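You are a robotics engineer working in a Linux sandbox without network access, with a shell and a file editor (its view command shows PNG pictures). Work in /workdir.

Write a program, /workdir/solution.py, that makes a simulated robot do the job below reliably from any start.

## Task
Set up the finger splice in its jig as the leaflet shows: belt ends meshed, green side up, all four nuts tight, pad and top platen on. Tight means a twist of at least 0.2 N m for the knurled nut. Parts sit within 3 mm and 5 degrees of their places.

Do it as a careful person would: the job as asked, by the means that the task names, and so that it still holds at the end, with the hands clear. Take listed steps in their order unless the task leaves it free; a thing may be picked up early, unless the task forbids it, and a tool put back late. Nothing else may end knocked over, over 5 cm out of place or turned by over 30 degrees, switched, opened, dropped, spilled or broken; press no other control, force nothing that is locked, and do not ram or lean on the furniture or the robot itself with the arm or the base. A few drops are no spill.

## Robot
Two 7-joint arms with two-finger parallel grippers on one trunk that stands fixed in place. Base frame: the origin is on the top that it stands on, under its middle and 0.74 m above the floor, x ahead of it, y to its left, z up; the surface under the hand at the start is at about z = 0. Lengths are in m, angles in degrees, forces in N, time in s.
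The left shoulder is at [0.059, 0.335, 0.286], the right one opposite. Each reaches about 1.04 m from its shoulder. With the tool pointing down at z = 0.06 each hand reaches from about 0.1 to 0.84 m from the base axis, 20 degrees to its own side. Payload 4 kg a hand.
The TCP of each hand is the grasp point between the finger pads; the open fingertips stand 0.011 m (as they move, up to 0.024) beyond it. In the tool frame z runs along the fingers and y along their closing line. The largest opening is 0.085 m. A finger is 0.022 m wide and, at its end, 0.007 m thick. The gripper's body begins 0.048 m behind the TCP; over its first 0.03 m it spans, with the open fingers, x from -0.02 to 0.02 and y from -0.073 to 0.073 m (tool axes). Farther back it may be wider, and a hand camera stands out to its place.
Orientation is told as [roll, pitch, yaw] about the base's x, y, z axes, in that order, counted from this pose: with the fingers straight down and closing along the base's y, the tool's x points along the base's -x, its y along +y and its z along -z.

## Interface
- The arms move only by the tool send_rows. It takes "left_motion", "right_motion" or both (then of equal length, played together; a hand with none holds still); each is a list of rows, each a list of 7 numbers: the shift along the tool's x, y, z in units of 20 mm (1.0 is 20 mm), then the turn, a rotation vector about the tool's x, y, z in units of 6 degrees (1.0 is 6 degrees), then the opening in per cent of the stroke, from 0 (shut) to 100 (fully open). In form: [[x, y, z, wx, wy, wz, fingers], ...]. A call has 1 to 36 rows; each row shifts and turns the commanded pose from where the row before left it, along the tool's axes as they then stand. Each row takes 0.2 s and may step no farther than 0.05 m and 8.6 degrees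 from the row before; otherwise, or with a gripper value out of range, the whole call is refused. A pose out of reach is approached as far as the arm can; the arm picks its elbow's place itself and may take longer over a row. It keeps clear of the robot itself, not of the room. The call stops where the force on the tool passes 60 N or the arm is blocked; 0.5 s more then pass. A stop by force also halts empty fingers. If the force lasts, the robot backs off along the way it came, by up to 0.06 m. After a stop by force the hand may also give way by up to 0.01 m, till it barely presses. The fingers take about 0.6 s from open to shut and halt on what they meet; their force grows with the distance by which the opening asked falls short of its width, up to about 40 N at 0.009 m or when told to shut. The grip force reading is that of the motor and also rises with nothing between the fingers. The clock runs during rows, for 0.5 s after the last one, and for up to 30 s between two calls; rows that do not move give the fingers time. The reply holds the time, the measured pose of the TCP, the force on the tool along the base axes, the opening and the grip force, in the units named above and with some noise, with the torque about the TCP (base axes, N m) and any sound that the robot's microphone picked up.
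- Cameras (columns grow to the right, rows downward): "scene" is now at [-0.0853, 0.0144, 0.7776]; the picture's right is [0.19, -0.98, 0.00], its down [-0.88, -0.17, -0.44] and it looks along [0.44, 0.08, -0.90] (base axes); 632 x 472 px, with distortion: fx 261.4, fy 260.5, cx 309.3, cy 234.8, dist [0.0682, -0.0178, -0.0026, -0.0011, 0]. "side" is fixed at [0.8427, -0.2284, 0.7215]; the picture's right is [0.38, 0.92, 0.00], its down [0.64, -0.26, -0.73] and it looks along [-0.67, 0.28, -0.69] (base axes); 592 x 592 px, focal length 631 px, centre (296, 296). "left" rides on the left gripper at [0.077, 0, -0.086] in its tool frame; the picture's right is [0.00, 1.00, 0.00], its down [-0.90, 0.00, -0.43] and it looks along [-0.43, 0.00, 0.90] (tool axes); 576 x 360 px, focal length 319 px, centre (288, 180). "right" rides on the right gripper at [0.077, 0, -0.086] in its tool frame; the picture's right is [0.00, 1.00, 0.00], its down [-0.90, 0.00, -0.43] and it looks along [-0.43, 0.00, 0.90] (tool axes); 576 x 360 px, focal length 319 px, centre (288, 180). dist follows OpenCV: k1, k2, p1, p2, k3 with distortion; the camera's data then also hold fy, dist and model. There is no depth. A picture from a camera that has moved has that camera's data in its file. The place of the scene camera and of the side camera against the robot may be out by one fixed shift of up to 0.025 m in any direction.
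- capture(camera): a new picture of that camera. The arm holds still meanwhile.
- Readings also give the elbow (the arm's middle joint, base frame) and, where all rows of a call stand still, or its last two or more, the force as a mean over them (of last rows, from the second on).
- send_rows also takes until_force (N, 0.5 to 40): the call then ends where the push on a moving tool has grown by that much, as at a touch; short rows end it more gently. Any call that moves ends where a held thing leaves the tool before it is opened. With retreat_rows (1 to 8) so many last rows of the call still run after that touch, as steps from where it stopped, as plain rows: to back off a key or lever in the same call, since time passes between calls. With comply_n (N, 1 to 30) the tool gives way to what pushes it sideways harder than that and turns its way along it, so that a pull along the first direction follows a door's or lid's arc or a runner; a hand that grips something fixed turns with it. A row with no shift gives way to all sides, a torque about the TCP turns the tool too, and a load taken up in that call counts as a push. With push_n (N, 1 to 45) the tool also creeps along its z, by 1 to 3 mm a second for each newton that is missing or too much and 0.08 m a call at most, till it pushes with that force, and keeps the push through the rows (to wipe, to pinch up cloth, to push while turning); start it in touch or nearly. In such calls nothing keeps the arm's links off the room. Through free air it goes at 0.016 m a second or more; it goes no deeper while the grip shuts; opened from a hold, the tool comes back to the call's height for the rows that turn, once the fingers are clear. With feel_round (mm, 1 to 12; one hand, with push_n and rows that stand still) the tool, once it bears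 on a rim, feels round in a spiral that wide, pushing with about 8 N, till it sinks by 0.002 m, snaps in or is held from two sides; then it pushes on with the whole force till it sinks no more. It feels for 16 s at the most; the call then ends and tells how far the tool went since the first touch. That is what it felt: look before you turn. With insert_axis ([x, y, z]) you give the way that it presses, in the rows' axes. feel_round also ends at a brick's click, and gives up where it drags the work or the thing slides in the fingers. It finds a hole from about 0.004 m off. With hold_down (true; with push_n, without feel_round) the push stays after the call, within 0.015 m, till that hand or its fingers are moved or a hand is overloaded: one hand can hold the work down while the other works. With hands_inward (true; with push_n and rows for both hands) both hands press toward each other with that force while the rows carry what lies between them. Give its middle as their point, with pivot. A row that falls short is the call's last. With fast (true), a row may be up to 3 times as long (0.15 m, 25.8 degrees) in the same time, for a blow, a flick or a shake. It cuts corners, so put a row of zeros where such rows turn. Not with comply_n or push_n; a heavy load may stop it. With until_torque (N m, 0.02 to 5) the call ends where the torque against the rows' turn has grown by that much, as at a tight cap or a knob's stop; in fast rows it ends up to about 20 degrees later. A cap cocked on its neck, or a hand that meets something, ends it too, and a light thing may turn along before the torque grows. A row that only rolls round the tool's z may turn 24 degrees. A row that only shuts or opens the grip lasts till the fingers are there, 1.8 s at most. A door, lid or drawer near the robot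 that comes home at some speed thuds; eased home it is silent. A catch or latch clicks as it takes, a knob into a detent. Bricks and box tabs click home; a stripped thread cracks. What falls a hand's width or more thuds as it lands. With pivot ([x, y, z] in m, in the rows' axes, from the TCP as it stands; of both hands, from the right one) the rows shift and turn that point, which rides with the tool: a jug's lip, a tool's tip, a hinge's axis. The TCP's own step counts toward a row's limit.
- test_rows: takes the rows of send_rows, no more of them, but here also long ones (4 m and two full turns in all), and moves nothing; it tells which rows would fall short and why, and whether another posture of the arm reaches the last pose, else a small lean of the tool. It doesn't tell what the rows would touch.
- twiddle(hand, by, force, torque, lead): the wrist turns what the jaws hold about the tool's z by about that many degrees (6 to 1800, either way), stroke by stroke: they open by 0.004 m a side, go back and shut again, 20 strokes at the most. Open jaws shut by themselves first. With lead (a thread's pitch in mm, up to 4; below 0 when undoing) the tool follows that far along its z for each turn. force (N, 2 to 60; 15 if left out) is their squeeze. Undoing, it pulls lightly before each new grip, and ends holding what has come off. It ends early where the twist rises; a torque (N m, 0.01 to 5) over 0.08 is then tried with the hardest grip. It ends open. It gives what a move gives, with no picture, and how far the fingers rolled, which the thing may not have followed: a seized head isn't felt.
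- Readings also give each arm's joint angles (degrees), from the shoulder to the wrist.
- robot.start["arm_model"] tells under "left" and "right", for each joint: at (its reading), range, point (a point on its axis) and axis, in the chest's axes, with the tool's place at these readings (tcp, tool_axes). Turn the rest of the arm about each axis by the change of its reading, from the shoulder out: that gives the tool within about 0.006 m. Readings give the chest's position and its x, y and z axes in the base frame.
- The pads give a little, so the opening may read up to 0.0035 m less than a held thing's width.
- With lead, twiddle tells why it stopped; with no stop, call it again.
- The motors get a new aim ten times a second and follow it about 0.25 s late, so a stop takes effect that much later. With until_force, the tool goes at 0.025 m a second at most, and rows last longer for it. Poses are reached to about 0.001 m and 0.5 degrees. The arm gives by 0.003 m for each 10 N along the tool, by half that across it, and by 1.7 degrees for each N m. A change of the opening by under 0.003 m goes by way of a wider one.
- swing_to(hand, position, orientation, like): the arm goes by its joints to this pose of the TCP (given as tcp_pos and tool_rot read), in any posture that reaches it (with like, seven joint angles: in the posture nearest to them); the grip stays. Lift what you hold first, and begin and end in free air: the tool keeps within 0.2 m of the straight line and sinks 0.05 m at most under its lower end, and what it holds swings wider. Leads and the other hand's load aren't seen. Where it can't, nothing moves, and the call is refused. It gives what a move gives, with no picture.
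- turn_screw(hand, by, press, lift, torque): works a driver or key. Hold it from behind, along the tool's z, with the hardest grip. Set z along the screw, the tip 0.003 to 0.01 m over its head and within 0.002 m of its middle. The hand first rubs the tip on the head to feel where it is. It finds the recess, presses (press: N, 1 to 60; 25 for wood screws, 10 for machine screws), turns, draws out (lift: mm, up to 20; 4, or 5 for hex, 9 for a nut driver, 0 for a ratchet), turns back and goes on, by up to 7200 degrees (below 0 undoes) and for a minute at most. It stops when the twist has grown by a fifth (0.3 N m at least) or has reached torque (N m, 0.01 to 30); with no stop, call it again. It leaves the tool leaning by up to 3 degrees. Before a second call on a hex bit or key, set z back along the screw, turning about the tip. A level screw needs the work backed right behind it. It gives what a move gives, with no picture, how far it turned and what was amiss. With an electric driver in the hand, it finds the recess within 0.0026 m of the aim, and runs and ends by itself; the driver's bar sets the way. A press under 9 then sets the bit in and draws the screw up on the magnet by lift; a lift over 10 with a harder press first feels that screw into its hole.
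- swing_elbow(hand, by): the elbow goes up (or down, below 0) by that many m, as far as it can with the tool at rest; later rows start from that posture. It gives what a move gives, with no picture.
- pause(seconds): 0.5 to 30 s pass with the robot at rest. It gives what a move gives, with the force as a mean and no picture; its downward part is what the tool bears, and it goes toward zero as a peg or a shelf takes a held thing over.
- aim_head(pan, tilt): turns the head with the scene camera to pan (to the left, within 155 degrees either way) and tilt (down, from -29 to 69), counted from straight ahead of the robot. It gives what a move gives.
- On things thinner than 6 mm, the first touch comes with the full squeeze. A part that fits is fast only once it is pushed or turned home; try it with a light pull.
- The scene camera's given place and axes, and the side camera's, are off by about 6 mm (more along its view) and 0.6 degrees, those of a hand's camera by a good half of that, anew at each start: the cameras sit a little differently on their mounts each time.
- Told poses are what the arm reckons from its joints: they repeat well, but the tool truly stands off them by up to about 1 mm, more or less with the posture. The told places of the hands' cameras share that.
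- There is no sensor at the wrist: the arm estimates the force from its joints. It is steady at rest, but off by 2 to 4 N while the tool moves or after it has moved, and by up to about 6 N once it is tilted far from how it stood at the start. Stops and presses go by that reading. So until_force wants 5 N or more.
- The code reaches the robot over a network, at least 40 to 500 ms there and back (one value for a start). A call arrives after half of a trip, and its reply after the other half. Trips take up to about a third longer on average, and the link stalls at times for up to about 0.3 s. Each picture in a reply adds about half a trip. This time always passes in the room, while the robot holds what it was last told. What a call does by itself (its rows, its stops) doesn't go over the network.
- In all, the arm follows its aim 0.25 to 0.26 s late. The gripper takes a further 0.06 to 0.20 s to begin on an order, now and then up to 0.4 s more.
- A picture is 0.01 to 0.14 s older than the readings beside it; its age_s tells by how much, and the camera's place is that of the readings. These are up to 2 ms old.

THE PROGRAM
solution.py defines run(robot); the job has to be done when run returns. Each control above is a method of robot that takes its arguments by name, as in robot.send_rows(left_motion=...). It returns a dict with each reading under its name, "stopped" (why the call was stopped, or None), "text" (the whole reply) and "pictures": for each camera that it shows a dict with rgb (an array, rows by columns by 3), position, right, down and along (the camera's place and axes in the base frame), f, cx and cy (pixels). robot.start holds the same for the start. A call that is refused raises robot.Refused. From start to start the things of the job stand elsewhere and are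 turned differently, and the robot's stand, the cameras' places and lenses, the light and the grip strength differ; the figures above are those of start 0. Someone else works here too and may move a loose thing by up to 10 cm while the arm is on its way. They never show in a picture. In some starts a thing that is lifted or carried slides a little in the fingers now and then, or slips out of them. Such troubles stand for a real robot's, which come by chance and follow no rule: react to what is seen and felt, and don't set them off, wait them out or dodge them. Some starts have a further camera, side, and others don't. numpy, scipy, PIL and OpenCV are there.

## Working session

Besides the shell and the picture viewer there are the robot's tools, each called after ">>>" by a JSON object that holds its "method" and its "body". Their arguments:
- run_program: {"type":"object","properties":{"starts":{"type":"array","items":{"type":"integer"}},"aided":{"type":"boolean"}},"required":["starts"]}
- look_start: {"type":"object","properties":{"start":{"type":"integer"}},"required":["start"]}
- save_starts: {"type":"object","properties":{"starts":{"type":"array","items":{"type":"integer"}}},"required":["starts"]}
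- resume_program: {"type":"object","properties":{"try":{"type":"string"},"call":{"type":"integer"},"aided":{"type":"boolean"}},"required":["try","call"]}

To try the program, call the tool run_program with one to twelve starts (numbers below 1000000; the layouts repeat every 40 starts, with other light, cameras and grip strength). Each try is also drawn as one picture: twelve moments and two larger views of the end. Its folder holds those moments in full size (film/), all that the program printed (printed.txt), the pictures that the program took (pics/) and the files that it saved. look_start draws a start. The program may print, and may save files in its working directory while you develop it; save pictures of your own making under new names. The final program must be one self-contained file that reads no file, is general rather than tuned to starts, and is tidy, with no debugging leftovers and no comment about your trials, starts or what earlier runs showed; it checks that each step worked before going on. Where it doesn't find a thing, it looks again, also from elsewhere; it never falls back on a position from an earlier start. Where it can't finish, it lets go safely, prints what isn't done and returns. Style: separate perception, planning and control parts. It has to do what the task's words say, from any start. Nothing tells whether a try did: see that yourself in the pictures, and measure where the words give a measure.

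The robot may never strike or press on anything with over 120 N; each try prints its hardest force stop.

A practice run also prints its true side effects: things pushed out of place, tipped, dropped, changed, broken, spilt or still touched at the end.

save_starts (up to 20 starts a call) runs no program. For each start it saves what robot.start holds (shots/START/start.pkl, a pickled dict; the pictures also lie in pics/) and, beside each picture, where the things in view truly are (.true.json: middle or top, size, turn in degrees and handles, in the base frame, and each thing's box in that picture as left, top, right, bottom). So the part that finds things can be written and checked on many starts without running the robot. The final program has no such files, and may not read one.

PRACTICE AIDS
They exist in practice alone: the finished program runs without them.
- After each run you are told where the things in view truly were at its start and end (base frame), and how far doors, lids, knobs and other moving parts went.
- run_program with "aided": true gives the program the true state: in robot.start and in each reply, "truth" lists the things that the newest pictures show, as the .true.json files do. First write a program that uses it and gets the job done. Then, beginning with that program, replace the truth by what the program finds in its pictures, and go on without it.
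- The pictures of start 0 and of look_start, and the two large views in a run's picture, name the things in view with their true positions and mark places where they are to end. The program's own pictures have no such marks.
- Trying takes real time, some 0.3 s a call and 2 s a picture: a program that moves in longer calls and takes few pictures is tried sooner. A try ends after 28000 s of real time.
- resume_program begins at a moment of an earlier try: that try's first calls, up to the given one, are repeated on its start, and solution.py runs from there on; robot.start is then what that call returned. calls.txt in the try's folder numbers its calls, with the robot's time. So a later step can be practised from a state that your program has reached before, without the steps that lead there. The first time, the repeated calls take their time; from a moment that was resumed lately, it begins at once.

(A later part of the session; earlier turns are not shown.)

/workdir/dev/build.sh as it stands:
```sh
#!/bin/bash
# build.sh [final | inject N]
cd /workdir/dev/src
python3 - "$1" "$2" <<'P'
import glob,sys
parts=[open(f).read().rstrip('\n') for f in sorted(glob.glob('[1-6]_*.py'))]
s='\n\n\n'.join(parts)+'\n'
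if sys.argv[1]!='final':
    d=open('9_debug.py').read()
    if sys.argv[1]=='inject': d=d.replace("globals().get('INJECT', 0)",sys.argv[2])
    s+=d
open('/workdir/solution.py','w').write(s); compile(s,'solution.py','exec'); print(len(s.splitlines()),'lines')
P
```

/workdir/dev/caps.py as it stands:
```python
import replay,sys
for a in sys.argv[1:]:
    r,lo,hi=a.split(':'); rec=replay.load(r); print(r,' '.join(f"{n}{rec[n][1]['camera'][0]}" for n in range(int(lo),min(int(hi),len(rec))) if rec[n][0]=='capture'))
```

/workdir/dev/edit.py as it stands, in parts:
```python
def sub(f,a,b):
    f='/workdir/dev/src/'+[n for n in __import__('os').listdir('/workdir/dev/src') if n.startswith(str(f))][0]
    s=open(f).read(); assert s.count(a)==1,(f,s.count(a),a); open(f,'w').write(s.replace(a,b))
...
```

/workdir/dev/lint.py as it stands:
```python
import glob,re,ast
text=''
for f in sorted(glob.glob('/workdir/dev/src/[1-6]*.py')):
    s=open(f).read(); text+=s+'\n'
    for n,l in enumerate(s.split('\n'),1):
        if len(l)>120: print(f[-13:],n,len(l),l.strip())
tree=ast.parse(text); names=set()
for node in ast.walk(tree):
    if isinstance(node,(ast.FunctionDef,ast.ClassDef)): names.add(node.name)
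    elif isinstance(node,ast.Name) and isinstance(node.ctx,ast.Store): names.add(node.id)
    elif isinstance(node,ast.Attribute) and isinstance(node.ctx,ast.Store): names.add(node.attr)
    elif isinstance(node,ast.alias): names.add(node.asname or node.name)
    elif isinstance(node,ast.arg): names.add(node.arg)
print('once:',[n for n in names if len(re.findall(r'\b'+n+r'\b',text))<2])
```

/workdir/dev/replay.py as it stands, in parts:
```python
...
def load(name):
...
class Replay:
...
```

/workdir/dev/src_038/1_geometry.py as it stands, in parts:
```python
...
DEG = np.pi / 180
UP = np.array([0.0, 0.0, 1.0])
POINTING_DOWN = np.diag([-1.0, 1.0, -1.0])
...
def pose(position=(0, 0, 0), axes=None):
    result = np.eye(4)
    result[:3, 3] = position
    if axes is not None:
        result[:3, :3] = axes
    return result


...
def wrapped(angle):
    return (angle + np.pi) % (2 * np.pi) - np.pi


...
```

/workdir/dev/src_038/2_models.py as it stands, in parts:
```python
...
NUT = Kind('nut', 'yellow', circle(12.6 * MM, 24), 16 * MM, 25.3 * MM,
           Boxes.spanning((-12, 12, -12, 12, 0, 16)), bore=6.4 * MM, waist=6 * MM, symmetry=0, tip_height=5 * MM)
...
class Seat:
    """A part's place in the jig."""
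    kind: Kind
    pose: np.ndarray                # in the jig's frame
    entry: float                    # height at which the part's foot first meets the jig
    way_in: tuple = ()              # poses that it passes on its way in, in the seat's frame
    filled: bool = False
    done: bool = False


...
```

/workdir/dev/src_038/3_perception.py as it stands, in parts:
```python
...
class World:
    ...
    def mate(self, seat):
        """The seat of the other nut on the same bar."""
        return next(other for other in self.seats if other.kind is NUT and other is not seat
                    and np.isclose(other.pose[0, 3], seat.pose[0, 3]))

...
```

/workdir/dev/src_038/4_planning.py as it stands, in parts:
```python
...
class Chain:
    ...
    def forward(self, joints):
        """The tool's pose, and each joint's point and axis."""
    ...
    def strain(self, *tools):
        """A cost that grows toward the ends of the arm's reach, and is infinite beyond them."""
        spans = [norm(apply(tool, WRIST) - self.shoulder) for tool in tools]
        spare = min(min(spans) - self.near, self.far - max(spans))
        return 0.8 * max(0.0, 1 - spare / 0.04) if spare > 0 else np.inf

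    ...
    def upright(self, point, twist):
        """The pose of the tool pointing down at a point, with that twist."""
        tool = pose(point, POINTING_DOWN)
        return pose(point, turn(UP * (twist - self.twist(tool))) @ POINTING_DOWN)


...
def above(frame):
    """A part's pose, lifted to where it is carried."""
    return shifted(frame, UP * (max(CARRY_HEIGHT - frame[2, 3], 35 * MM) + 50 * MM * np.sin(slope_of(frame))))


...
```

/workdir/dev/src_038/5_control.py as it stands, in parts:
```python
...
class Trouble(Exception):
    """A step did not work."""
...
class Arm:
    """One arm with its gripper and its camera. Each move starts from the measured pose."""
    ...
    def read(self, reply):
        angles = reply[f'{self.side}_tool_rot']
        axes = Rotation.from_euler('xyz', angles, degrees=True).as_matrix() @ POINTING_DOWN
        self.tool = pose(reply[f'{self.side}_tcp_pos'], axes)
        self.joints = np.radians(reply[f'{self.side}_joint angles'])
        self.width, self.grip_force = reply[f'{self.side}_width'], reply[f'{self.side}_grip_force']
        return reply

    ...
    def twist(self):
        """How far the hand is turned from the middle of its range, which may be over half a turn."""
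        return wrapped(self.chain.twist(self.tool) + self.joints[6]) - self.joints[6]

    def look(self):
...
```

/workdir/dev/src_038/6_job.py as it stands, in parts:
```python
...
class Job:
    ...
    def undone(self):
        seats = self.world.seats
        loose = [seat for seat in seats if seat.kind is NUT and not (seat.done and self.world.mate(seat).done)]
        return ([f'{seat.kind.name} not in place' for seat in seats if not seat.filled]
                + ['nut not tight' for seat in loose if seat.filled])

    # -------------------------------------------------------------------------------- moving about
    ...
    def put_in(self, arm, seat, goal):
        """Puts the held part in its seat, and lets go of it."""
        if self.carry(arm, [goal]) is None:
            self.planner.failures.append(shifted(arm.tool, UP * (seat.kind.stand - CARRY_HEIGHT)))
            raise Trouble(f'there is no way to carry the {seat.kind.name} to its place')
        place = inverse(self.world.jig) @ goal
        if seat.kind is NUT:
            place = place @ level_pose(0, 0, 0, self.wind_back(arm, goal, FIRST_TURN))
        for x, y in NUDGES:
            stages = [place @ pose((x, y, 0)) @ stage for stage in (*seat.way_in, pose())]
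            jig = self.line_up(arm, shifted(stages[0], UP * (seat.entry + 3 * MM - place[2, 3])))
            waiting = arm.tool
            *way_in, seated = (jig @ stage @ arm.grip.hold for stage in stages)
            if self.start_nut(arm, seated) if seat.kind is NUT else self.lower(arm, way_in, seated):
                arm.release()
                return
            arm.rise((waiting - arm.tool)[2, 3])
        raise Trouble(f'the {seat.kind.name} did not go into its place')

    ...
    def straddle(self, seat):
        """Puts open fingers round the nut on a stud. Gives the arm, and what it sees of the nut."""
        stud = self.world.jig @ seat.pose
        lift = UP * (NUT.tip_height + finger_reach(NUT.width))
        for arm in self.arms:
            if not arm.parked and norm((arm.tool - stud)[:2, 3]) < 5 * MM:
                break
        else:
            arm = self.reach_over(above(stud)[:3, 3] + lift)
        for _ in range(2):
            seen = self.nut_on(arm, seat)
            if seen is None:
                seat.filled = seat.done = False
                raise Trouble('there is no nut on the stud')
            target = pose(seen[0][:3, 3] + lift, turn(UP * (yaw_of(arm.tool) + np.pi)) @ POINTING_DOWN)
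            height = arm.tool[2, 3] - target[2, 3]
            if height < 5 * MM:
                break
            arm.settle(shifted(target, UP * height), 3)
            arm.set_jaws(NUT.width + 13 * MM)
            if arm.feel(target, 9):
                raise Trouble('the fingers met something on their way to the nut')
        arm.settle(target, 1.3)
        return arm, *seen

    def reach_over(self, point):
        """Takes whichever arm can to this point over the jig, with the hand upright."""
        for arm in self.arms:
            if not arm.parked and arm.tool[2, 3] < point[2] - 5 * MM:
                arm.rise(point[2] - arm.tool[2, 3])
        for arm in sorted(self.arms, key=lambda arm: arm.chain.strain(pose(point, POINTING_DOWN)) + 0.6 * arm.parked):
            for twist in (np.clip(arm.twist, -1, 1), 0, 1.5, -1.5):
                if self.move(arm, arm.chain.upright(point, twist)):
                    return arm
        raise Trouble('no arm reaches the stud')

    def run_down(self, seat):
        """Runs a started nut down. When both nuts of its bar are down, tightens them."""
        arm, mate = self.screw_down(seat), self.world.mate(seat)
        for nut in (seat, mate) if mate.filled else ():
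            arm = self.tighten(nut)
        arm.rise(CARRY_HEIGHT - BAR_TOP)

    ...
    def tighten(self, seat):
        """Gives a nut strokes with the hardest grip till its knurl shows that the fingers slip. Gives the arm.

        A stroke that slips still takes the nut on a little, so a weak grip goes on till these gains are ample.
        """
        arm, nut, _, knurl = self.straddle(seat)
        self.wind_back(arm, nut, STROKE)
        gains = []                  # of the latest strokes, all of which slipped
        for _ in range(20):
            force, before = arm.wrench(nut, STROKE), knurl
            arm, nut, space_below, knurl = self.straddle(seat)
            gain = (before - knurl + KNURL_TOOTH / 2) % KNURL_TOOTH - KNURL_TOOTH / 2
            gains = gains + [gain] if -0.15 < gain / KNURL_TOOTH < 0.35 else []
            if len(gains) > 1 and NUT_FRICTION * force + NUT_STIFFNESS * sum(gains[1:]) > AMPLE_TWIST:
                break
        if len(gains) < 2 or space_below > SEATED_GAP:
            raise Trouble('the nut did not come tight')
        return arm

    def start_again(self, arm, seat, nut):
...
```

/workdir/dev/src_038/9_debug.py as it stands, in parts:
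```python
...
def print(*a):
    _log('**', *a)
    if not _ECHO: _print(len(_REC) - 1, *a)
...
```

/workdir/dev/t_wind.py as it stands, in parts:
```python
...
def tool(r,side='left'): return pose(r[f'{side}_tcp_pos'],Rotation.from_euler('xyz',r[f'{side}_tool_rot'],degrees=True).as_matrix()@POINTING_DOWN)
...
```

```bash
cd /workdir/dev; python3 - <<'E'
from edit import *
sub(5,'''        return wrapped(self.chain.twist(self.tool) + self.joints[6]) - self.joints[6]
''','''        roll = self.joints[-1] * np.sign(self.chain.forward(self.joints)[2][-1] @ UP)
        return roll + wrapped(self.chain.twist(self.tool) - roll)
''')
sub(2,'''    filled: bool = False
    done: bool = False
''','''    fitter: object = None           # the arm that brings its part
    filled: bool = False
    done: bool = False
    tight: bool = False             # of a nut, which is done once it is down and its mate is still to come

    def clear(self):
        self.filled = self.done = self.tight = False
''')
sub(6,'''        loose = [seat for seat in seats if seat.kind is NUT and not (seat.done and self.world.mate(seat).done)]
        return ([f'{seat.kind.name} not in place' for seat in seats if not seat.filled]
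                + ['nut not tight' for seat in loose if seat.filled])
''','''        return ([f'{seat.kind.name} not in place' for seat in seats if not seat.filled]
                + ['nut not tight' for seat in seats if seat.kind is NUT and seat.filled and not seat.tight])
''')
sub(6,'''        """Puts the held part in its seat, and lets go of it."""
''','''        """Puts the held part in its seat, and lets go of it."""
        seat.fitter = arm
''')
sub(6,'''self.reach_over(above(stud)[:3, 3] + lift)''','''self.reach_over(above(stud)[:3, 3] + lift, seat.fitter)''')
sub(6,'''                seat.filled = seat.done = False
                raise Trouble('there is no nut on the stud')''','''                seat.clear()
                raise Trouble('there is no nut on the stud')''')
sub(6,'''        seat.filled = seat.done = False
        self.pick_up''','''        seat.clear()
        self.pick_up''')
sub(6,'''    def reach_over(self, point):
        """Takes whichever arm can to this point over the jig, with the hand upright."""''','''    def reach_over(self, point, first):
        """Takes an arm to this point over the jig, with the hand upright: the first one if it can."""''')
sub(6,'''key=lambda arm: arm.chain.strain(pose(point, POINTING_DOWN)) + 0.6 * arm.parked):
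            for twist in (np''','''key=lambda arm: arm is not first):
            for twist in (np''')
sub(6,'''        for nut in (seat, mate) if mate.filled else ():
            arm = self.tighten(nut)
''','''        for nut in (seat, mate):
            if mate.filled and not nut.tight:
                arm = self.tighten(nut)
''')
sub(6,'''            raise Trouble('the nut did not come tight')
        return arm''','''            raise Trouble('the nut did not come tight')
        seat.tight = True
        return arm''')
E
./build.sh; python3 - <<'E'
from lib import *
import replay
# unwrapped twist against joint 7 on recorded readings
for run in('038_start49','037_start34','038_start26'):
    rec=replay.load(run); R=replay.Replay(run); arms=[Arm(R,s) for s in('left','right')]
    for arm in arms:
        out=[];last=None;jumps=0
        for c,k,r in rec:
            if isinstance(r,dict) and f'{arm.side}_tool_rot' in r:
                arm.read(r)
                if arm.tool[2,2]<-.98:
                    sg=np.sign(arm.chain.forward(arm.joints)[2][-1]@UP); out.append((arm.twist/DEG,sg*arm.joints[6]/DEG))
        o=np.array(out); print(run,arm.side,sg,'twist range',o[:,0].min().round(),o[:,0].max().round(),'max diff to roll',abs(o[:,0]-o[:,1]).max().round())
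E
sed -n '/def run_down/,/def screw_down/p' src/6_job.py
```

```text
2393 lines
038_start49 left -1.0 twist range -165.0 151.0 max diff to roll 25.0
038_start49 right 1.0 twist range -235.0 151.0 max diff to roll 66.0
037_start34 left -1.0 twist range -214.0 151.0 max diff to roll 51.0
037_start34 right 1.0 twist range -146.0 100.0 max diff to roll 36.0
038_start26 left -1.0 twist range -225.0 151.0 max diff to roll 60.0
038_start26 right 1.0 twist range -195.0 153.0 max diff to roll 32.0
    def run_down(self, seat):
        """Runs a started nut down. When both nuts of its bar are down, tightens them."""
        arm, mate = self.screw_down(seat), self.world.mate(seat)
        for nut in (seat, mate):
            if mate.filled and not nut.tight:
                arm = self.tighten(nut)
        arm.rise(CARRY_HEIGHT - BAR_TOP)

    def screw_down(self, seat):
```

```bash
cd /workdir/dev; ./build.sh; python3 - < lint.py; rm -rf src_039; cp -r src src_039
```

```text
2393 lines
once: ['__add__']
```

>>> {"method": "run_program", "body": {"starts": [49,53,50,56,58,62,63,67,68,70,71,79]}}

```text
start 49: the program ran to its end; ended at 1446 s after 581 calls; force stops 0; side effects: none; picture: runs/039_start49/film.png
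truly, at the start (base frame, m): lower platen middle [0.115, -0.668, 0.005], turned 10.0 degrees; fingered belt end middle [0.268, 0.02, 0.017], turned -90.0 degrees; fingered belt end middle [0.342, 0.02, 0.017], turned -90.0 degrees; clamp bar middle [0.356, 0.22, 0.005], turned -162.0 degrees; clamp bar middle [0.433, -0.348, 0.005], turned 34.0 degrees; silicone pad middle [0.39, -0.58, 0.015], turned -90.0 degrees; top platen middle [0.412, -0.47, 0.019], turned -98.0 degrees; knurled nut middle [0.436, 0.038, 0.008], turned -83.0 degrees; knurled nut middle [0.121, -0.057, 0.008], turned 123.0 degrees; knurled nut middle [0.368, -0.687, 0.008], turned 3.0 degrees; knurled nut middle [0.169, -0.382, 0.008], turned -62.0 degrees; green belting coil middle [0.635, 0.25, 0.02], turned -60.0 degrees; leaflet middle [0.605, -0.37, 0.133], turned -89.0 degrees
truly, at the end (base frame, m): lower platen middle [0.32, -0.27, 0.015], turned 90.0 degrees; fingered belt end middle [0.32, -0.209, 0.022], turned -90.0 degrees; fingered belt end middle [0.32, -0.33, 0.022], turned 90.0 degrees; clamp bar middle [0.32, -0.348, 0.03], turned 90.0 degrees; clamp bar middle [0.32, -0.192, 0.03], turned 90.0 degrees; silicone pad middle [0.32, -0.271, 0.027], turned -90.0 degrees; top platen middle [0.32, -0.27, 0.049], turned -91.0 degrees; knurled nut middle [0.285, -0.192, 0.043], turned 63.0 degrees; knurled nut middle [0.355, -0.192, 0.043], turned -88.0 degrees; knurled nut middle [0.285, -0.348, 0.043], turned 117.0 degrees; knurled nut middle [0.355, -0.348, 0.043], turned -6.0 degrees
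581 The splice is set up.

start 53: the program ran to its end; ended at 1096 s after 496 calls; force stops 0; side effects: none; picture: runs/039_start53/film.png
truly, at the start (base frame, m): lower platen middle [0.197, 0.029, 0.005], turned 2.0 degrees; fingered belt end middle [0.268, 0.27, 0.017], turned -90.0 degrees; fingered belt end middle [0.342, 0.27, 0.017], turned -90.0 degrees; clamp bar middle [0.432, 0.012, 0.005], turned -70.0 degrees; clamp bar middle [0.53, -0.361, 0.005], turned -66.0 degrees; silicone pad middle [0.39, -0.33, 0.015], turned -90.0 degrees; top platen middle [0.143, -0.231, 0.019], turned -11.0 degrees; knurled nut middle [0.501, 0.295, 0.008], turned -38.0 degrees; knurled nut middle [0.23, 0.12, 0.008], turned -34.0 degrees; knurled nut middle [0.157, -0.048, 0.008], turned 1.0 degrees; knurled nut middle [0.385, -0.226, 0.008], turned 133.0 degrees; leaflet middle [0.613, 0.024, 0.133], turned -93.0 degrees
truly, at the end (base frame, m): lower platen middle [0.32, -0.02, 0.015], turned -90.0 degrees; fingered belt end middle [0.32, -0.079, 0.022], turned 90.0 degrees; fingered belt end middle [0.32, 0.041, 0.022], turned -90.0 degrees; clamp bar middle [0.321, 0.058, 0.03], turned -90.0 degrees; clamp bar middle [0.321, -0.097, 0.03], turned -90.0 degrees; silicone pad middle [0.32, -0.021, 0.027], turned -90.0 degrees; top platen middle [0.32, -0.021, 0.049], turned -90.0 degrees; knurled nut middle [0.355, -0.098, 0.043], turned -3.0 degrees; knurled nut middle [0.285, 0.058, 0.043], turned 63.0 degrees; knurled nut middle [0.355, 0.058, 0.043], turned 162.0 degrees; knurled nut middle [0.285, -0.098, 0.043], turned -84.0 degrees
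48 Trying again: the lower platen slipped out of the right hand.
199 Trying again: the nut slipped out of the right hand.
496 The splice is set up.

start 50: the program ran to its end; ended at 1110 s after 423 calls; force stops 0; side effects: none; picture: runs/039_start50/film.png
truly, at the start (base frame, m): lower platen middle [0.428, -0.037, 0.005], turned 158.0 degrees; fingered belt end middle [0.268, 0.42, 0.017], turned -90.0 degrees; fingered belt end middle [0.342, 0.42, 0.017], turned -90.0 degrees; clamp bar middle [0.455, 0.39, 0.005], turned 82.0 degrees; clamp bar middle [0.26, -0.387, 0.005], turned 25.0 degrees; silicone pad middle [0.39, -0.18, 0.015], turned -90.0 degrees; top platen middle [0.195, 0.04, 0.019], turned 156.0 degrees; knurled nut middle [0.361, 0.618, 0.008], turned 136.0 degrees; knurled nut middle [0.496, 0.45, 0.008], turned -36.0 degrees; knurled nut middle [0.289, -0.177, 0.008], turned 45.0 degrees; knurled nut middle [0.42, -0.272, 0.008], turned -142.0 degrees; leaflet middle [0.612, 0.111, 0.133], turned -83.0 degrees
truly, at the end (base frame, m): lower platen middle [0.32, 0.13, 0.015], turned -90.0 degrees; fingered belt end middle [0.32, 0.07, 0.022], turned 90.0 degrees; fingered belt end middle [0.32, 0.191, 0.022], turned -90.0 degrees; clamp bar middle [0.32, 0.208, 0.03], turned 90.0 degrees; clamp bar middle [0.32, 0.052, 0.03], turned 90.0 degrees; silicone pad middle [0.32, 0.13, 0.027], turned -90.0 degrees; top platen middle [0.32, 0.13, 0.049], turned -90.0 degrees; knurled nut middle [0.285, 0.052, 0.043], turned 170.0 degrees; knurled nut middle [0.285, 0.208, 0.043], turned 67.0 degrees; knurled nut middle [0.355, 0.208, 0.043], turned -142.0 degrees; knurled nut middle [0.355, 0.052, 0.043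], turned 38.0 degrees
423 The splice is set up.

start 56: the program ran to its end; ended at 1151 s after 465 calls; force stops 0; side effects: none; picture: runs/039_start56/film.png
truly, at the start (base frame, m): lower platen middle [0.376, -0.319, 0.005], turned 90.0 degrees; fingered belt end middle [0.268, 0.42, 0.017], turned -90.0 degrees; fingered belt end middle [0.342, 0.42, 0.017], turned -90.0 degrees; clamp bar middle [0.134, -0.239, 0.005], turned 47.0 degrees; silicone pad middle [0.39, -0.18, 0.015], turned -90.0 degrees; top platen middle [0.192, -0.061, 0.019], turned 108.0 degrees; knurled nut middle [0.454, 0.519, 0.008], turned -121.0 degrees; knurled nut middle [0.193, 0.139, 0.008], turned -105.0 degrees; knurled nut middle [0.346, -0.087, 0.008], turned 116.0 degrees; knurled nut middle [0.112, -0.158, 0.008], turned -4.0 degrees; leaflet middle [0.563, 0.206, 0.133], turned -107.0 degrees
truly, at the end (base frame, m): lower platen middle [0.32, 0.13, 0.015], turned 91.0 degrees; fingered belt end middle [0.32, 0.071, 0.022], turned 90.0 degrees; fingered belt end middle [0.32, 0.191, 0.022], turned -90.0 degrees; clamp bar middle [0.319, 0.208, 0.03], turned 89.0 degrees; clamp bar middle [0.319, 0.052, 0.03], turned 89.0 degrees; silicone pad middle [0.32, 0.13, 0.027], turned -90.0 degrees; top platen middle [0.321, 0.13, 0.049], turned 89.0 degrees; knurled nut middle [0.355, 0.208, 0.043], turned -79.0 degrees; knurled nut middle [0.355, 0.052, 0.043], turned -140.0 degrees; knurled nut middle [0.285, 0.208, 0.043], turned -102.0 degrees; knurled nut middle [0.285, 0.052, 0.043], turned 21.0 degrees
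465 The splice is set up.

start 58: the program ran to its end; ended at 1292 s after 583 calls; force stops 0; side effects: none; picture: runs/039_start58/film.png
truly, at the start (base frame, m): lower platen middle [0.445, -0.01, 0.005], turned 159.0 degrees; fingered belt end middle [0.268, 0.32, 0.017], turned -90.0 degrees; fingered belt end middle [0.342, 0.32, 0.017], turned -90.0 degrees; clamp bar middle [0.161, 0.132, 0.005], turned -62.0 degrees; clamp bar middle [0.516, -0.399, 0.005], turned -18.0 degrees; silicone pad middle [0.39, -0.28, 0.015], turned -90.0 degrees; top platen middle [0.174, -0.008, 0.019], turned -5.0 degrees; knurled nut middle [0.461, 0.098, 0.008], turned -50.0 degrees; knurled nut middle [0.41, 0.432, 0.008], turned 61.0 degrees; knurled nut middle [0.406, -0.127, 0.008], turned 51.0 degrees; knurled nut middle [0.27, -0.423, 0.008], turned -79.0 degrees; leaflet middle [0.62, 0.091, 0.133], turned -95.0 degrees
truly, at the end (base frame, m): lower platen middle [0.32, 0.03, 0.015], turned -90.0 degrees; fingered belt end middle [0.32, -0.029, 0.022], turned 90.0 degrees; fingered belt end middle [0.32, 0.091, 0.022], turned -90.0 degrees; clamp bar middle [0.32, 0.109, 0.03], turned -90.0 degrees; clamp bar middle [0.321, -0.048, 0.03], turned -90.0 degrees; silicone pad middle [0.32, 0.03, 0.027], turned -90.0 degrees; top platen middle [0.32, 0.03, 0.049], turned 90.0 degrees; knurled nut middle [0.285, 0.108, 0.043], turned 99.0 degrees; knurled nut middle [0.285, -0.048, 0.043], turned 104.0 degrees; knurled nut middle [0.355, 0.108, 0.043], turned -157.0 degrees; knurled nut middle [0.355, -0.048, 0.043], turned -57.0 degrees
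583 The splice is set up.

start 62: the program ran to its end; ended at 1936 s after 894 calls; force stops 0; side effects: none; picture: runs/039_start62/film.png
truly, at the start (base frame, m): lower platen middle [0.128, -0.092, 0.005], turned 103.0 degrees; fingered belt end middle [0.283, 0.32, 0.017], turned -90.0 degrees; fingered belt end middle [0.342, 0.32, 0.017], turned -90.0 degrees; clamp bar middle [0.437, 0.113, 0.005], turned -139.0 degrees; clamp bar middle [0.359, -0.418, 0.005], turned 167.0 degrees; silicone pad middle [0.39, -0.28, 0.015], turned -90.0 degrees; top platen middle [0.428, -0.041, 0.019], turned -7.0 degrees; knurled nut middle [0.126, 0.096, 0.008], turned -116.0 degrees; knurled nut middle [0.199, 0.179, 0.008], turned -40.0 degrees; knurled nut middle [0.132, -0.244, 0.008], turned 56.0 degrees; knurled nut middle [0.141, -0.002, 0.008], turned -77.0 degrees; leaflet middle [0.616, 0.106, 0.133], turned -88.0 degrees
truly, at the end (base frame, m): lower platen middle [0.32, 0.03, 0.015], turned 90.0 degrees; fingered belt end middle [0.32, -0.03, 0.022], turned 90.0 degrees; fingered belt end middle [0.32, 0.091, 0.022], turned -90.0 degrees; clamp bar middle [0.321, 0.107, 0.03], turned 90.0 degrees; clamp bar middle [0.321, -0.047, 0.03], turned 90.0 degrees; silicone pad middle [0.32, 0.03, 0.027], turned -90.0 degrees; top platen middle [0.321, 0.029, 0.049], turned 90.0 degrees; knurled nut middle [0.285, 0.108, 0.043], turned 9.0 degrees; knurled nut middle [0.355, 0.108, 0.043], turned 45.0 degrees; knurled nut middle [0.355, -0.048, 0.043], turned 22.0 degrees; knurled nut middle [0.285, -0.048, 0.043], turned 17.0 degrees
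101 Trying again: the belt end slipped out of the right hand.
195 Trying again: the nut slipped out of the right hand.
435 Trying again: the nut slipped out of the left hand.
491 Trying again: the nut slipped out of the left hand.
513 Trying again: the nut slipped out of the left hand.
620 Trying again: the nut slipped out of the left hand.
894 The splice is set up.

start 63: the program ran to its end; ended at 1217 s after 492 calls; force stops 0; side effects: none; picture: runs/039_start63/film.png
truly, at the start (base frame, m): lower platen middle [0.103, -0.122, 0.005], turned -3.0 degrees; fingered belt end middle [0.168, 0.22, 0.017], turned -90.0 degrees; fingered belt end middle [0.242, 0.22, 0.017], turned -90.0 degrees; clamp bar middle [0.345, 0.006, 0.005], turned -39.0 degrees; clamp bar middle [0.444, -0.373, 0.005], turned 51.0 degrees; silicone pad middle [0.29, -0.38, 0.015], turned -90.0 degrees; top platen middle [0.446, -0.549, 0.019], turned -68.0 degrees; knurled nut middle [0.111, 0.124, 0.008], turned 5.0 degrees; knurled nut middle [0.34, 0.102, 0.008], turned 46.0 degrees; knurled nut middle [0.305, -0.194, 0.008], turned 74.0 degrees; knurled nut middle [0.224, -0.491, 0.008], turned 140.0 degrees; leaflet middle [0.511, -0.011, 0.133], turned -88.0 degrees
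truly, at the end (base frame, m): lower platen middle [0.22, -0.07, 0.015], turned 90.0 degrees; fingered belt end middle [0.22, -0.13, 0.022], turned 90.0 degrees; fingered belt end middle [0.22, -0.009, 0.022], turned -90.0 degrees; clamp bar middle [0.22, -0.148, 0.03], turned -90.0 degrees; clamp bar middle [0.221, 0.008, 0.03], turned 90.0 degrees; silicone pad middle [0.22, -0.07, 0.027], turned -90.0 degrees; top platen middle [0.22, -0.07, 0.049], turned -90.0 degrees; knurled nut middle [0.255, 0.008, 0.043], turned 91.0 degrees; knurled nut middle [0.185, 0.008, 0.043], turned -159.0 degrees; knurled nut middle [0.185, -0.148, 0.043], turned 173.0 degrees; knurled nut middle [0.255, -0.148, 0.043], turned -123.0 degrees
492 The splice is set up.

start 67: the program ran to its end; ended at 1428 s after 684 calls; force stops 0; side effects: none; picture: runs/039_start67/film.png
truly, at the start (base frame, m): lower platen middle [0.252, -0.32, 0.005], turned -67.0 degrees; fingered belt end middle [0.268, 0.32, 0.017], turned -90.0 degrees; fingered belt end middle [0.342, 0.32, 0.017], turned -90.0 degrees; clamp bar middle [0.266, 0.235, 0.005], turned 102.0 degrees; clamp bar middle [0.429, -0.068, 0.005], turned -71.0 degrees; silicone pad middle [0.389, -0.277, 0.015], turned -87.0 degrees; top platen middle [0.44, 0.144, 0.019], turned 32.0 degrees; knurled nut middle [0.486, 0.388, 0.008], turned 19.0 degrees; knurled nut middle [0.33, 0.475, 0.008], turned 125.0 degrees; knurled nut middle [0.215, 0.027, 0.008], turned -30.0 degrees; knurled nut middle [0.252, -0.42, 0.008], turned 147.0 degrees; leaflet middle [0.625, 0.062, 0.133], turned -82.0 degrees
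truly, at the end (base frame, m): lower platen middle [0.32, 0.03, 0.015], turned 90.0 degrees; fingered belt end middle [0.32, -0.03, 0.022], turned 90.0 degrees; fingered belt end middle [0.32, 0.091, 0.022], turned -90.0 degrees; clamp bar middle [0.32, -0.048, 0.03], turned 90.0 degrees; clamp bar middle [0.321, 0.108, 0.03], turned -90.0 degrees; silicone pad middle [0.32, 0.03, 0.027], turned -90.0 degrees; top platen middle [0.32, 0.03, 0.049], turned 90.0 degrees; knurled nut middle [0.285, -0.048, 0.043], turned 61.0 degrees; knurled nut middle [0.355, 0.108, 0.043], turned 151.0 degrees; knurled nut middle [0.285, 0.108, 0.043], turned 123.0 degrees; knurled nut middle [0.355, -0.048, 0.043], turned -68.0 degrees
50 Trying again: the lower platen slipped out of the left hand.
70 Trying again: the lower platen slipped out of the left hand.
231 Trying again: the nut is not between the fingers.
269 Trying again: the nut slipped out of the right hand.
684 The splice is set up.

start 68: the program ran to its end; ended at 1291 s after 546 calls; force stops 0; side effects: none; picture: runs/039_start68/film.png
truly, at the start (base frame, m): lower platen middle [0.122, -0.027, 0.005], turned 105.0 degrees; fingered belt end middle [0.268, 0.42, 0.017], turned -90.0 degrees; fingered belt end middle [0.342, 0.42, 0.017], turned -90.0 degrees; clamp bar middle [0.441, 0.279, 0.005], turned -164.0 degrees; clamp bar middle [0.154, -0.29, 0.005], turned -9.0 degrees; silicone pad middle [0.39, -0.18, 0.015], turned -90.0 degrees; top platen middle [0.385, -0.357, 0.019], turned -180.0 degrees; knurled nut middle [0.127, 0.242, 0.008], turned 79.0 degrees; knurled nut middle [0.392, 0.578, 0.008], turned 93.0 degrees; knurled nut middle [0.532, -0.13, 0.008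], turned 149.0 degrees; knurled nut middle [0.377, -0.089, 0.008], turned -179.0 degrees; leaflet middle [0.622, 0.264, 0.133], turned -91.0 degrees
truly, at the end (base frame, m): lower platen middle [0.32, 0.13, 0.015], turned 90.0 degrees; fingered belt end middle [0.32, 0.07, 0.022], turned 90.0 degrees; fingered belt end middle [0.32, 0.191, 0.022], turned -90.0 degrees; clamp bar middle [0.32, 0.208, 0.03], turned -90.0 degrees; clamp bar middle [0.319, 0.052, 0.03], turned -91.0 degrees; silicone pad middle [0.32, 0.13, 0.027], turned -90.0 degrees; top platen middle [0.321, 0.13, 0.049], turned -90.0 degrees; knurled nut middle [0.355, 0.052, 0.043], turned -68.0 degrees; knurled nut middle [0.355, 0.208, 0.043], turned 125.0 degrees; knurled nut middle [0.285, 0.052, 0.043], turned -109.0 degrees; knurled nut middle [0.285, 0.208, 0.043], turned -24.0 degrees
98 Trying again: the belt end slipped out of the left hand.
465 Trying again: the pad slipped out of the left hand.
546 The splice is set up.

start 70: the program ran to its end; ended at 365 s after 190 calls; force stops 0; side effects: none; picture: runs/039_start70/film.png
truly, at the start (base frame, m): lower platen middle [0.317, -0.557, 0.005], turned 83.0 degrees; fingered belt end middle [0.268, 0.22, 0.017], turned -90.0 degrees; fingered belt end middle [0.342, 0.22, 0.017], turned -90.0 degrees; clamp bar middle [0.51, 0.257, 0.005], turned -143.0 degrees; clamp bar middle [0.384, -0.463, 0.005], turned -131.0 degrees; silicone pad middle [0.39, -0.38, 0.015], turned -90.0 degrees; top platen middle [0.193, -0.443, 0.019], turned -126.0 degrees; knurled nut middle [0.199, -0.064, 0.008], turned -137.0 degrees; knurled nut middle [0.323, 0.35, 0.008], turned -11.0 degrees; knurled nut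 middle [0.385, -0.3, 0.008], turned 77.0 degrees; knurled nut middle [0.148, -0.165, 0.008], turned 44.0 degrees; leaflet middle [0.567, -0.075, 0.133], turned -100.0 degrees
truly, at the end (base frame, m): lower platen middle [0.313, -0.179, 0.027], turned -82.0 degrees; fingered belt end middle [0.268, 0.22, 0.017], turned -90.0 degrees; fingered belt end middle [0.342, 0.22, 0.017], turned -90.0 degrees; clamp bar middle [0.51, 0.257, 0.005], turned -143.0 degrees; clamp bar middle [0.384, -0.463, 0.005], turned -131.0 degrees; silicone pad middle [0.39, -0.38, 0.015], turned -90.0 degrees; top platen middle [0.193, -0.443, 0.019], turned -126.0 degrees; knurled nut middle [0.199, -0.064, 0.008], turned -137.0 degrees; knurled nut middle [0.323, 0.35, 0.008], turned -11.0 degrees; knurled nut middle [0.385, -0.3, 0.008], turned 77.0 degrees; knurled nut middle [0.148, -0.165, 0.008], turned 44.0 degrees
49 Trying again: the lower platen slipped out of the right hand.
190 Stopped, as no lower platen was found in reach. Not done: lower platen not in place, belt end not in place, belt end not in place, clamp bar not in place, clamp bar not in place, nut not in place, nut not in place, nut not in place, nut not in place, pad not in place, top platen not in place.

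start 71: the program ran to its end; ended at 1341 s after 643 calls; force stops 0; side effects: none; picture: runs/039_start71/film.png
truly, at the start (base frame, m): lower platen middle [0.202, -0.274, 0.005], turned -168.0 degrees; fingered belt end middle [0.218, 0.27, 0.017], turned -90.0 degrees; fingered belt end middle [0.292, 0.27, 0.017], turned -90.0 degrees; clamp bar middle [0.395, 0.326, 0.005], turned -95.0 degrees; clamp bar middle [0.315, -0.243, 0.005], turned 40.0 degrees; silicone pad middle [0.34, -0.33, 0.015], turned -90.0 degrees; top platen middle [0.365, -0.133, 0.019], turned -5.0 degrees; knurled nut middle [0.167, 0.156, 0.008], turned 0.0 degrees; knurled nut middle [0.479, 0.303, 0.008], turned 64.0 degrees; knurled nut middle [0.057, -0.467, 0.008], turned -14.0 degrees; knurled nut middle [0.185, -0.16, 0.008], turned 41.0 degrees; leaflet middle [0.532, -0.133, 0.133], turned -95.0 degrees
truly, at the end (base frame, m): lower platen middle [0.27, -0.02, 0.015], turned -89.0 degrees; fingered belt end middle [0.27, -0.08, 0.023], turned 90.0 degrees; fingered belt end middle [0.27, 0.041, 0.022], turned -90.0 degrees; clamp bar middle [0.27, -0.098, 0.03], turned -90.0 degrees; clamp bar middle [0.27, 0.058, 0.03], turned 90.0 degrees; silicone pad middle [0.34, -0.33, 0.015], turned -90.0 degrees; top platen middle [0.365, -0.133, 0.019], turned -5.0 degrees; knurled nut middle [0.167, 0.156, 0.008], turned 0.0 degrees; knurled nut middle [0.305, 0.058, 0.043], turned 169.0 degrees; knurled nut middle [0.235, -0.098, 0.043], turned 146.0 degrees; knurled nut middle [0.235, 0.058, 0.043], turned -174.0 degrees
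82 Trying again: the belt end slipped out of the left hand.
132 Trying again: the clamp bar slipped out of the right hand.
152 Trying again: the clamp bar slipped out of the right hand.
326 Trying again: the nut did not go into its place.
469 Trying again: the nut slipped out of the left hand.
643 Stopped, as no nut was found in reach. Not done: nut not in place, pad not in place, top platen not in place, nut not tight.

start 79: the program ran to its end; ended at 1146 s after 466 calls; force stops 0; side effects: none; picture: runs/039_start79/film.png
truly, at the start (base frame, m): lower platen middle [0.189, 0.056, 0.005], turned -90.0 degrees; fingered belt end middle [0.268, 0.32, 0.017], turned -90.0 degrees; fingered belt end middle [0.342, 0.32, 0.017], turned -90.0 degrees; clamp bar middle [0.19, 0.414, 0.005], turned 73.0 degrees; clamp bar middle [0.425, -0.175, 0.005], turned -157.0 degrees; silicone pad middle [0.39, -0.28, 0.015], turned -90.0 degrees; top platen middle [0.246, -0.429, 0.019], turned -30.0 degrees; knurled nut middle [0.421, 0.288, 0.008], turned -78.0 degrees; knurled nut middle [0.325, 0.475, 0.008], turned -28.0 degrees; knurled nut middle [0.225, -0.076, 0.008], turned 0.0 degrees; knurled nut middle [0.232, -0.257, 0.008], turned 76.0 degrees; leaflet middle [0.598, 0.062, 0.133], turned -91.0 degrees
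truly, at the end (base frame, m): lower platen middle [0.32, 0.03, 0.015], turned -90.0 degrees; fingered belt end middle [0.32, -0.03, 0.022], turned 90.0 degrees; fingered belt end middle [0.32, 0.091, 0.022], turned -90.0 degrees; clamp bar middle [0.32, -0.048, 0.03], turned -91.0 degrees; clamp bar middle [0.321, 0.108, 0.03], turned -90.0 degrees; silicone pad middle [0.32, 0.03, 0.027], turned -90.0 degrees; top platen middle [0.32, 0.03, 0.049], turned 90.0 degrees; knurled nut middle [0.355, 0.108, 0.043], turned 9.0 degrees; knurled nut middle [0.285, -0.048, 0.043], turned 12.0 degrees; knurled nut middle [0.285, 0.108, 0.043], turned 146.0 degrees; knurled nut middle [0.355, -0.048, 0.043], turned -139.0 degrees
466 The splice is set up.
```

```bash
cd /workdir/dev; cat lg.sh; ./lg.sh 039_start70 44 190 230 | head -70; python3 caps.py 039_start70:44:190
```

```text
#!/bin/bash
# lg.sh RUN [from to] : short log
awk -v a=${2:-0} -v b=${3:-99999} '$1>=a && $1<=b' /workdir/runs/$1/log.txt | grep -v 'note =\|feel = F\|fit_jig\|fit_held\|recover$\|^ *[0-9]* *[0-9]* *plan_for = none' | sed 's/legs.*//; s/  */ /g; s/array//' | cut -c1-${4:-140}
 44 83 shut = True 0.056
 49 90 > send_rows ['stopped in row 13 (right hand): the held thing left the tool; the commanded pose is now the measured one']
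 49 90 ** Trying again: the lower platen slipped out of the right hand.
 52 93 best_fit = [0. 0. 0. 0. 0. 0.] 0.0 0
 52 93 sits = False
 53 93 exact = (([ 2.2, 3. , 1.9, 17.3, 1.8, 7.7]), 0)
 56 98 exact = (([ 0.9, 2.7, 2.2, 17.4, 1.6, 7.8]), 0)
 56 98 work_on ===== lower platen real 162
 64 111 exact = (([ 0.8, 2.3, 1.7, 17.2, 1.7, 7.7]), 0)
 68 123 exact = (([-5.4, 2.1, 2.1, 17.6, 1.2, 8. ]), 0)
190 365 ** Stopped, as no lower platen was found in reach. Not done: lower platen not in place, belt end not in place, belt end not in place, clamp bar not in place, clamp bar not in place, nut not in place, nut not in place, nut 
190 365 END real 574 cpu 86
039_start70 47r 52r 53r 56r 57s 60r 61s 64r 65s 68r 70s 73s 74s 75l 76s 77r 78s 81l 83s 88r 90s 96l 97s 102r 103s 108l 110s 116r 118s 124l 126s 131r 132s 137l 139s 144r 146s 151l 153s 159r 161s 166l 167s 172r 173s 178l 179s 185r 186s
```

```bash
cd /workdir/dev; ./lg.sh 039_start71 505 645 260 | grep -v "best_fit\|feel" | head -70; python3 caps.py 039_start71:505:645
```

```text
514 1131 plan_for = right seat [ 344.5 -714.3 0. 0. 0. 0. ] lean 0 play 0.007 at [ 0. 0. 29.] 
518 1137 plan_for = right seat [ 463.5 -740.5 0. 0. 0. 0. ] lean 0 play 0.007 at [ 0. 0. 29.] 
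525 1144 plan_for = left seat [470.2 691.7 0. 0. 0. 0. ] lean 0 play 0.007 at [ 0. 0. 29.] 
570 1212 plan_for = right seat [ 252.8 -727.8 0. 0. 0. 0. ] lean 0 play 0.007 at [ 0. 0. 29.] 
643 1341 ** Stopped, as no nut was found in reach. Not done: nut not in place, pad not in place, top platen not in place, nut not tight.
643 1341 END real 1867 cpu 89
039_start71 506s 509l 510s 513s 516r 520r 521s 522l 527l 529s 530r 531s 534l 535s 540r 541s 546l 548s 554r 555s 560l 562s 568r 572r 573s 578l 579s 584r 585s 590l 591s 596r 598s 604l 606s 611r 613s 619l 620s 625r 626s 631l 632s 638r 639s
```

```bash
cd /workdir/dev; python3 show.py 1 2 039_start70:53 039_start70:56 039_start70:64 039_start70:68; cp /tmp/a.png /tmp/b.png; python3 show.py 1 2 039_start71:521 039_start71:522 039_start71:534 039_start71:546; sed -n 114,250p src/4_planning.py
```

```text
def above(frame):
    """A part's pose, lifted to where it is carried."""
    return shifted(frame, UP * (max(CARRY_HEIGHT - frame[2, 3], 35 * MM) + 50 * MM * np.sin(slope_of(frame))))


@dataclass(eq=False)
class Grip:
    """A way to hold a part."""
    kind: Kind
    hold: np.ndarray                # the tool in the part's frame
    play: float = 0.0               # between each open jaw and the part
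    cost: float = 0.0
    righted: 'Grip' = None          # how a part that has fallen is held as it is set down again
    span: float = None              # of the part between the open jaws, if that is not its width
    drags: bool = False             # whether the shut fingers only press on the part

    @property
    def placing(self):
        return self.righted or self

    @property
    def width(self):
        return self.span or self.kind.width

    @property
    def opening(self):
        return self.width + 2 * self.play

    @cached_property
    def hand(self):
        """The hand on its way down and as it shuts, in the tool frame."""
        return gripper(self.opening) + fingers(self.width)

    @property
    def load(self):
        return self.kind.solid.at(inverse(self.hold))


def leaning_tool(lean):
    """The axes of the tool leaning about its closing line, away from its camera."""
    return turn((0, lean, 0)) @ POINTING_DOWN


@lru_cache
def grips_of(kind, lean, places):
    axes = leaning_tool(lean)
    corner = np.array([HALF_FINGER * (1 - lean / (45 * DEG)), 0, kind.tip_height])
    tool = pose(corner + axes @ (HALF_FINGER, 0, -finger_reach(kind.width)), axes)
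    yaws = np.arange(0, 360, 180 if kind.symmetry else 15) * DEG
    return [Grip(kind, level_pose(place, 0, 0, yaw) @ tool, 7 * MM, 4 * lean + 0.25 * rank)
            for rank, place in enumerate(places) for yaw in yaws]


def leaning_grips(kind, places, greatest_lean=60):
    return [grip for lean in range(0, greatest_lean + 1, 10) for grip in grips_of(kind, lean * DEG, places)]


def endwise_grips(kind):
    """Grips on the two ends of a nut that lies on its side, for where there is no room beside it."""
    if kind is NUT_ON_HEAD:
        return []
    middle = apply(nut_at_rest(kind), NUT.height / 2 * UP)
    return [Grip(kind, level_pose(middle[0], 0, height * MM, 90 * DEG) @ grip.hold, 7 * MM,
                 grip.cost + 4 + 0.1 * height, span=NUT.height)
            for grip in leaning_grips(NUT_ON_SIDE, (0.0,), 40) for height in (2, 11)]


@lru_cache
def righting_grips(kind, righted):
    """Grips with which a toppled nut is taken, turned up from one way of resting to another, and set down."""
    change = nut_at_rest(righted) @ inverse(nut_at_rest(kind))
    head = apply(nut_at_rest(kind), NUT_HEAD[1:].mean() * UP)
    reach = finger_reach(kind.width)
    corners = [(HALF_FINGER * s, 0, reach) for s in SIGNS]
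    grips = []
    for lean, facing in itertools.product(np.arange(-40, 61, 10) * DEG, SIGNS):
        last_lean = lean - facing * (kind.tip - righted.tip)
        if -41 * DEG < last_lean < 61 * DEG:
            axes = np.diag([facing, facing, 1]) @ leaning_tool(lean)
            holds = [pose(head - axes @ (x * MM, 0, reach - depth * MM), axes)
                     for depth in range(8, -3, -1) for x in (0, 2, -2, 4, -4)]
            holds = [hold for hold in holds
                     if min(apply(frame, corners)[:, 2].min() for frame in (hold, change @ hold)) > 0.6 * MM]
            cost = abs(lean + last_lean - 25 * DEG) + 0.3 * (lean > last_lean) + 2 * righted.tip
            grips += [Grip(kind, spin @ hold, 7 * MM, cost, Grip(righted, change @ hold))
                      for hold in holds[:1] for spin in like_poses(kind, pose())]
    return grips


def upright_grips(part, grips):
    """These grips for a flat part that lies askew, with the hand upright: across its width or, if it stands
    steeply, on its upper edge. It is set down with the hand leaning to the side, so that it falls on its back."""
    kind = part.kind
    level = inverse(part.pose) @ levelled(part.pose)
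    roll = np.arctan2(*part.pose[2, 1:3])
    lean_over = turn((-np.clip(roll, -40 * DEG, 40 * DEG), 0, 0))
    lowest = apply(inverse(level), kind.rim)[:, 2].min()
    upright = []
    for grip in grips:
        corners = [(grip.hold[0, 3], s * kind.width / 2, z) for s in SIGNS for z in (0, kind.height)]
        _, y, z = apply(inverse(level), corners).T
        across = z.min() + 1 * MM, np.ptp(y)
        on_edge = z.max() - kind.tip_height - min(0.45 * kind.width, 14 * MM), kind.height
        for height, span in [across] * int(abs(roll) < 45 * DEG) + [on_edge] * int(abs(roll) > 35 * DEG):
            clearance = height - lowest + (span / 2 + 12 * MM) * abs(lean_over[2, 1])
            righted = Grip(kind, pose(clearance * UP, lean_over) @ grip.hold, span=span)
            upright.append(Grip(kind, level @ pose((0, y.mean(), height)) @ grip.hold, grip.play, grip.cost + 0.3,
                                righted, np.ptp(y)))
    return upright


def dragging_grips(part):
    """Ways to press the shut fingers on a flat part that lies on the bench."""
    if part.blur or part.askew or part.kind in NUTS or part.pose[2, 3] > 3 * MM:
        return []
    top = (part.kind.solid.centre + part.kind.solid.half)[:, 2].max()
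    return [Grip(part.kind, level_pose(0, 0, top + finger_reach(0), yaw * DEG) @ pose(axes=POINTING_DOWN),
                 span=1 * MM, drags=True) for yaw in range(0, 360, 45)]


def seating_grips(part):
    """The grips with which a part may go into the jig. A nut has to be held upright, to be turned."""
    kind = part.kind
    return [] if kind.tip or part.askew else leaning_grips(kind, kind.grip_places, 0 if kind is NUT else 40)


def fetching_grips(part):
    """The grips with which a part may be moved on the bench."""
    kind = part.kind
    if kind.tip:
        return [grip for righted in NUTS if 0 <= kind.tip - righted.tip < 91 * DEG
                for grip in righting_grips(kind, righted)] + endwise_grips(kind)
    grips = leaning_grips(kind, kind.grip_places + kind.spare_places)
    if part.askew and kind is not NUT:
        grips += upright_grips(part, grips)
    if kind is TOP_PLATEN:
        grips += [replace(grip, kind=kind, span=KNOB_HEAD.width, cost=grip.cost + 0.6)
```

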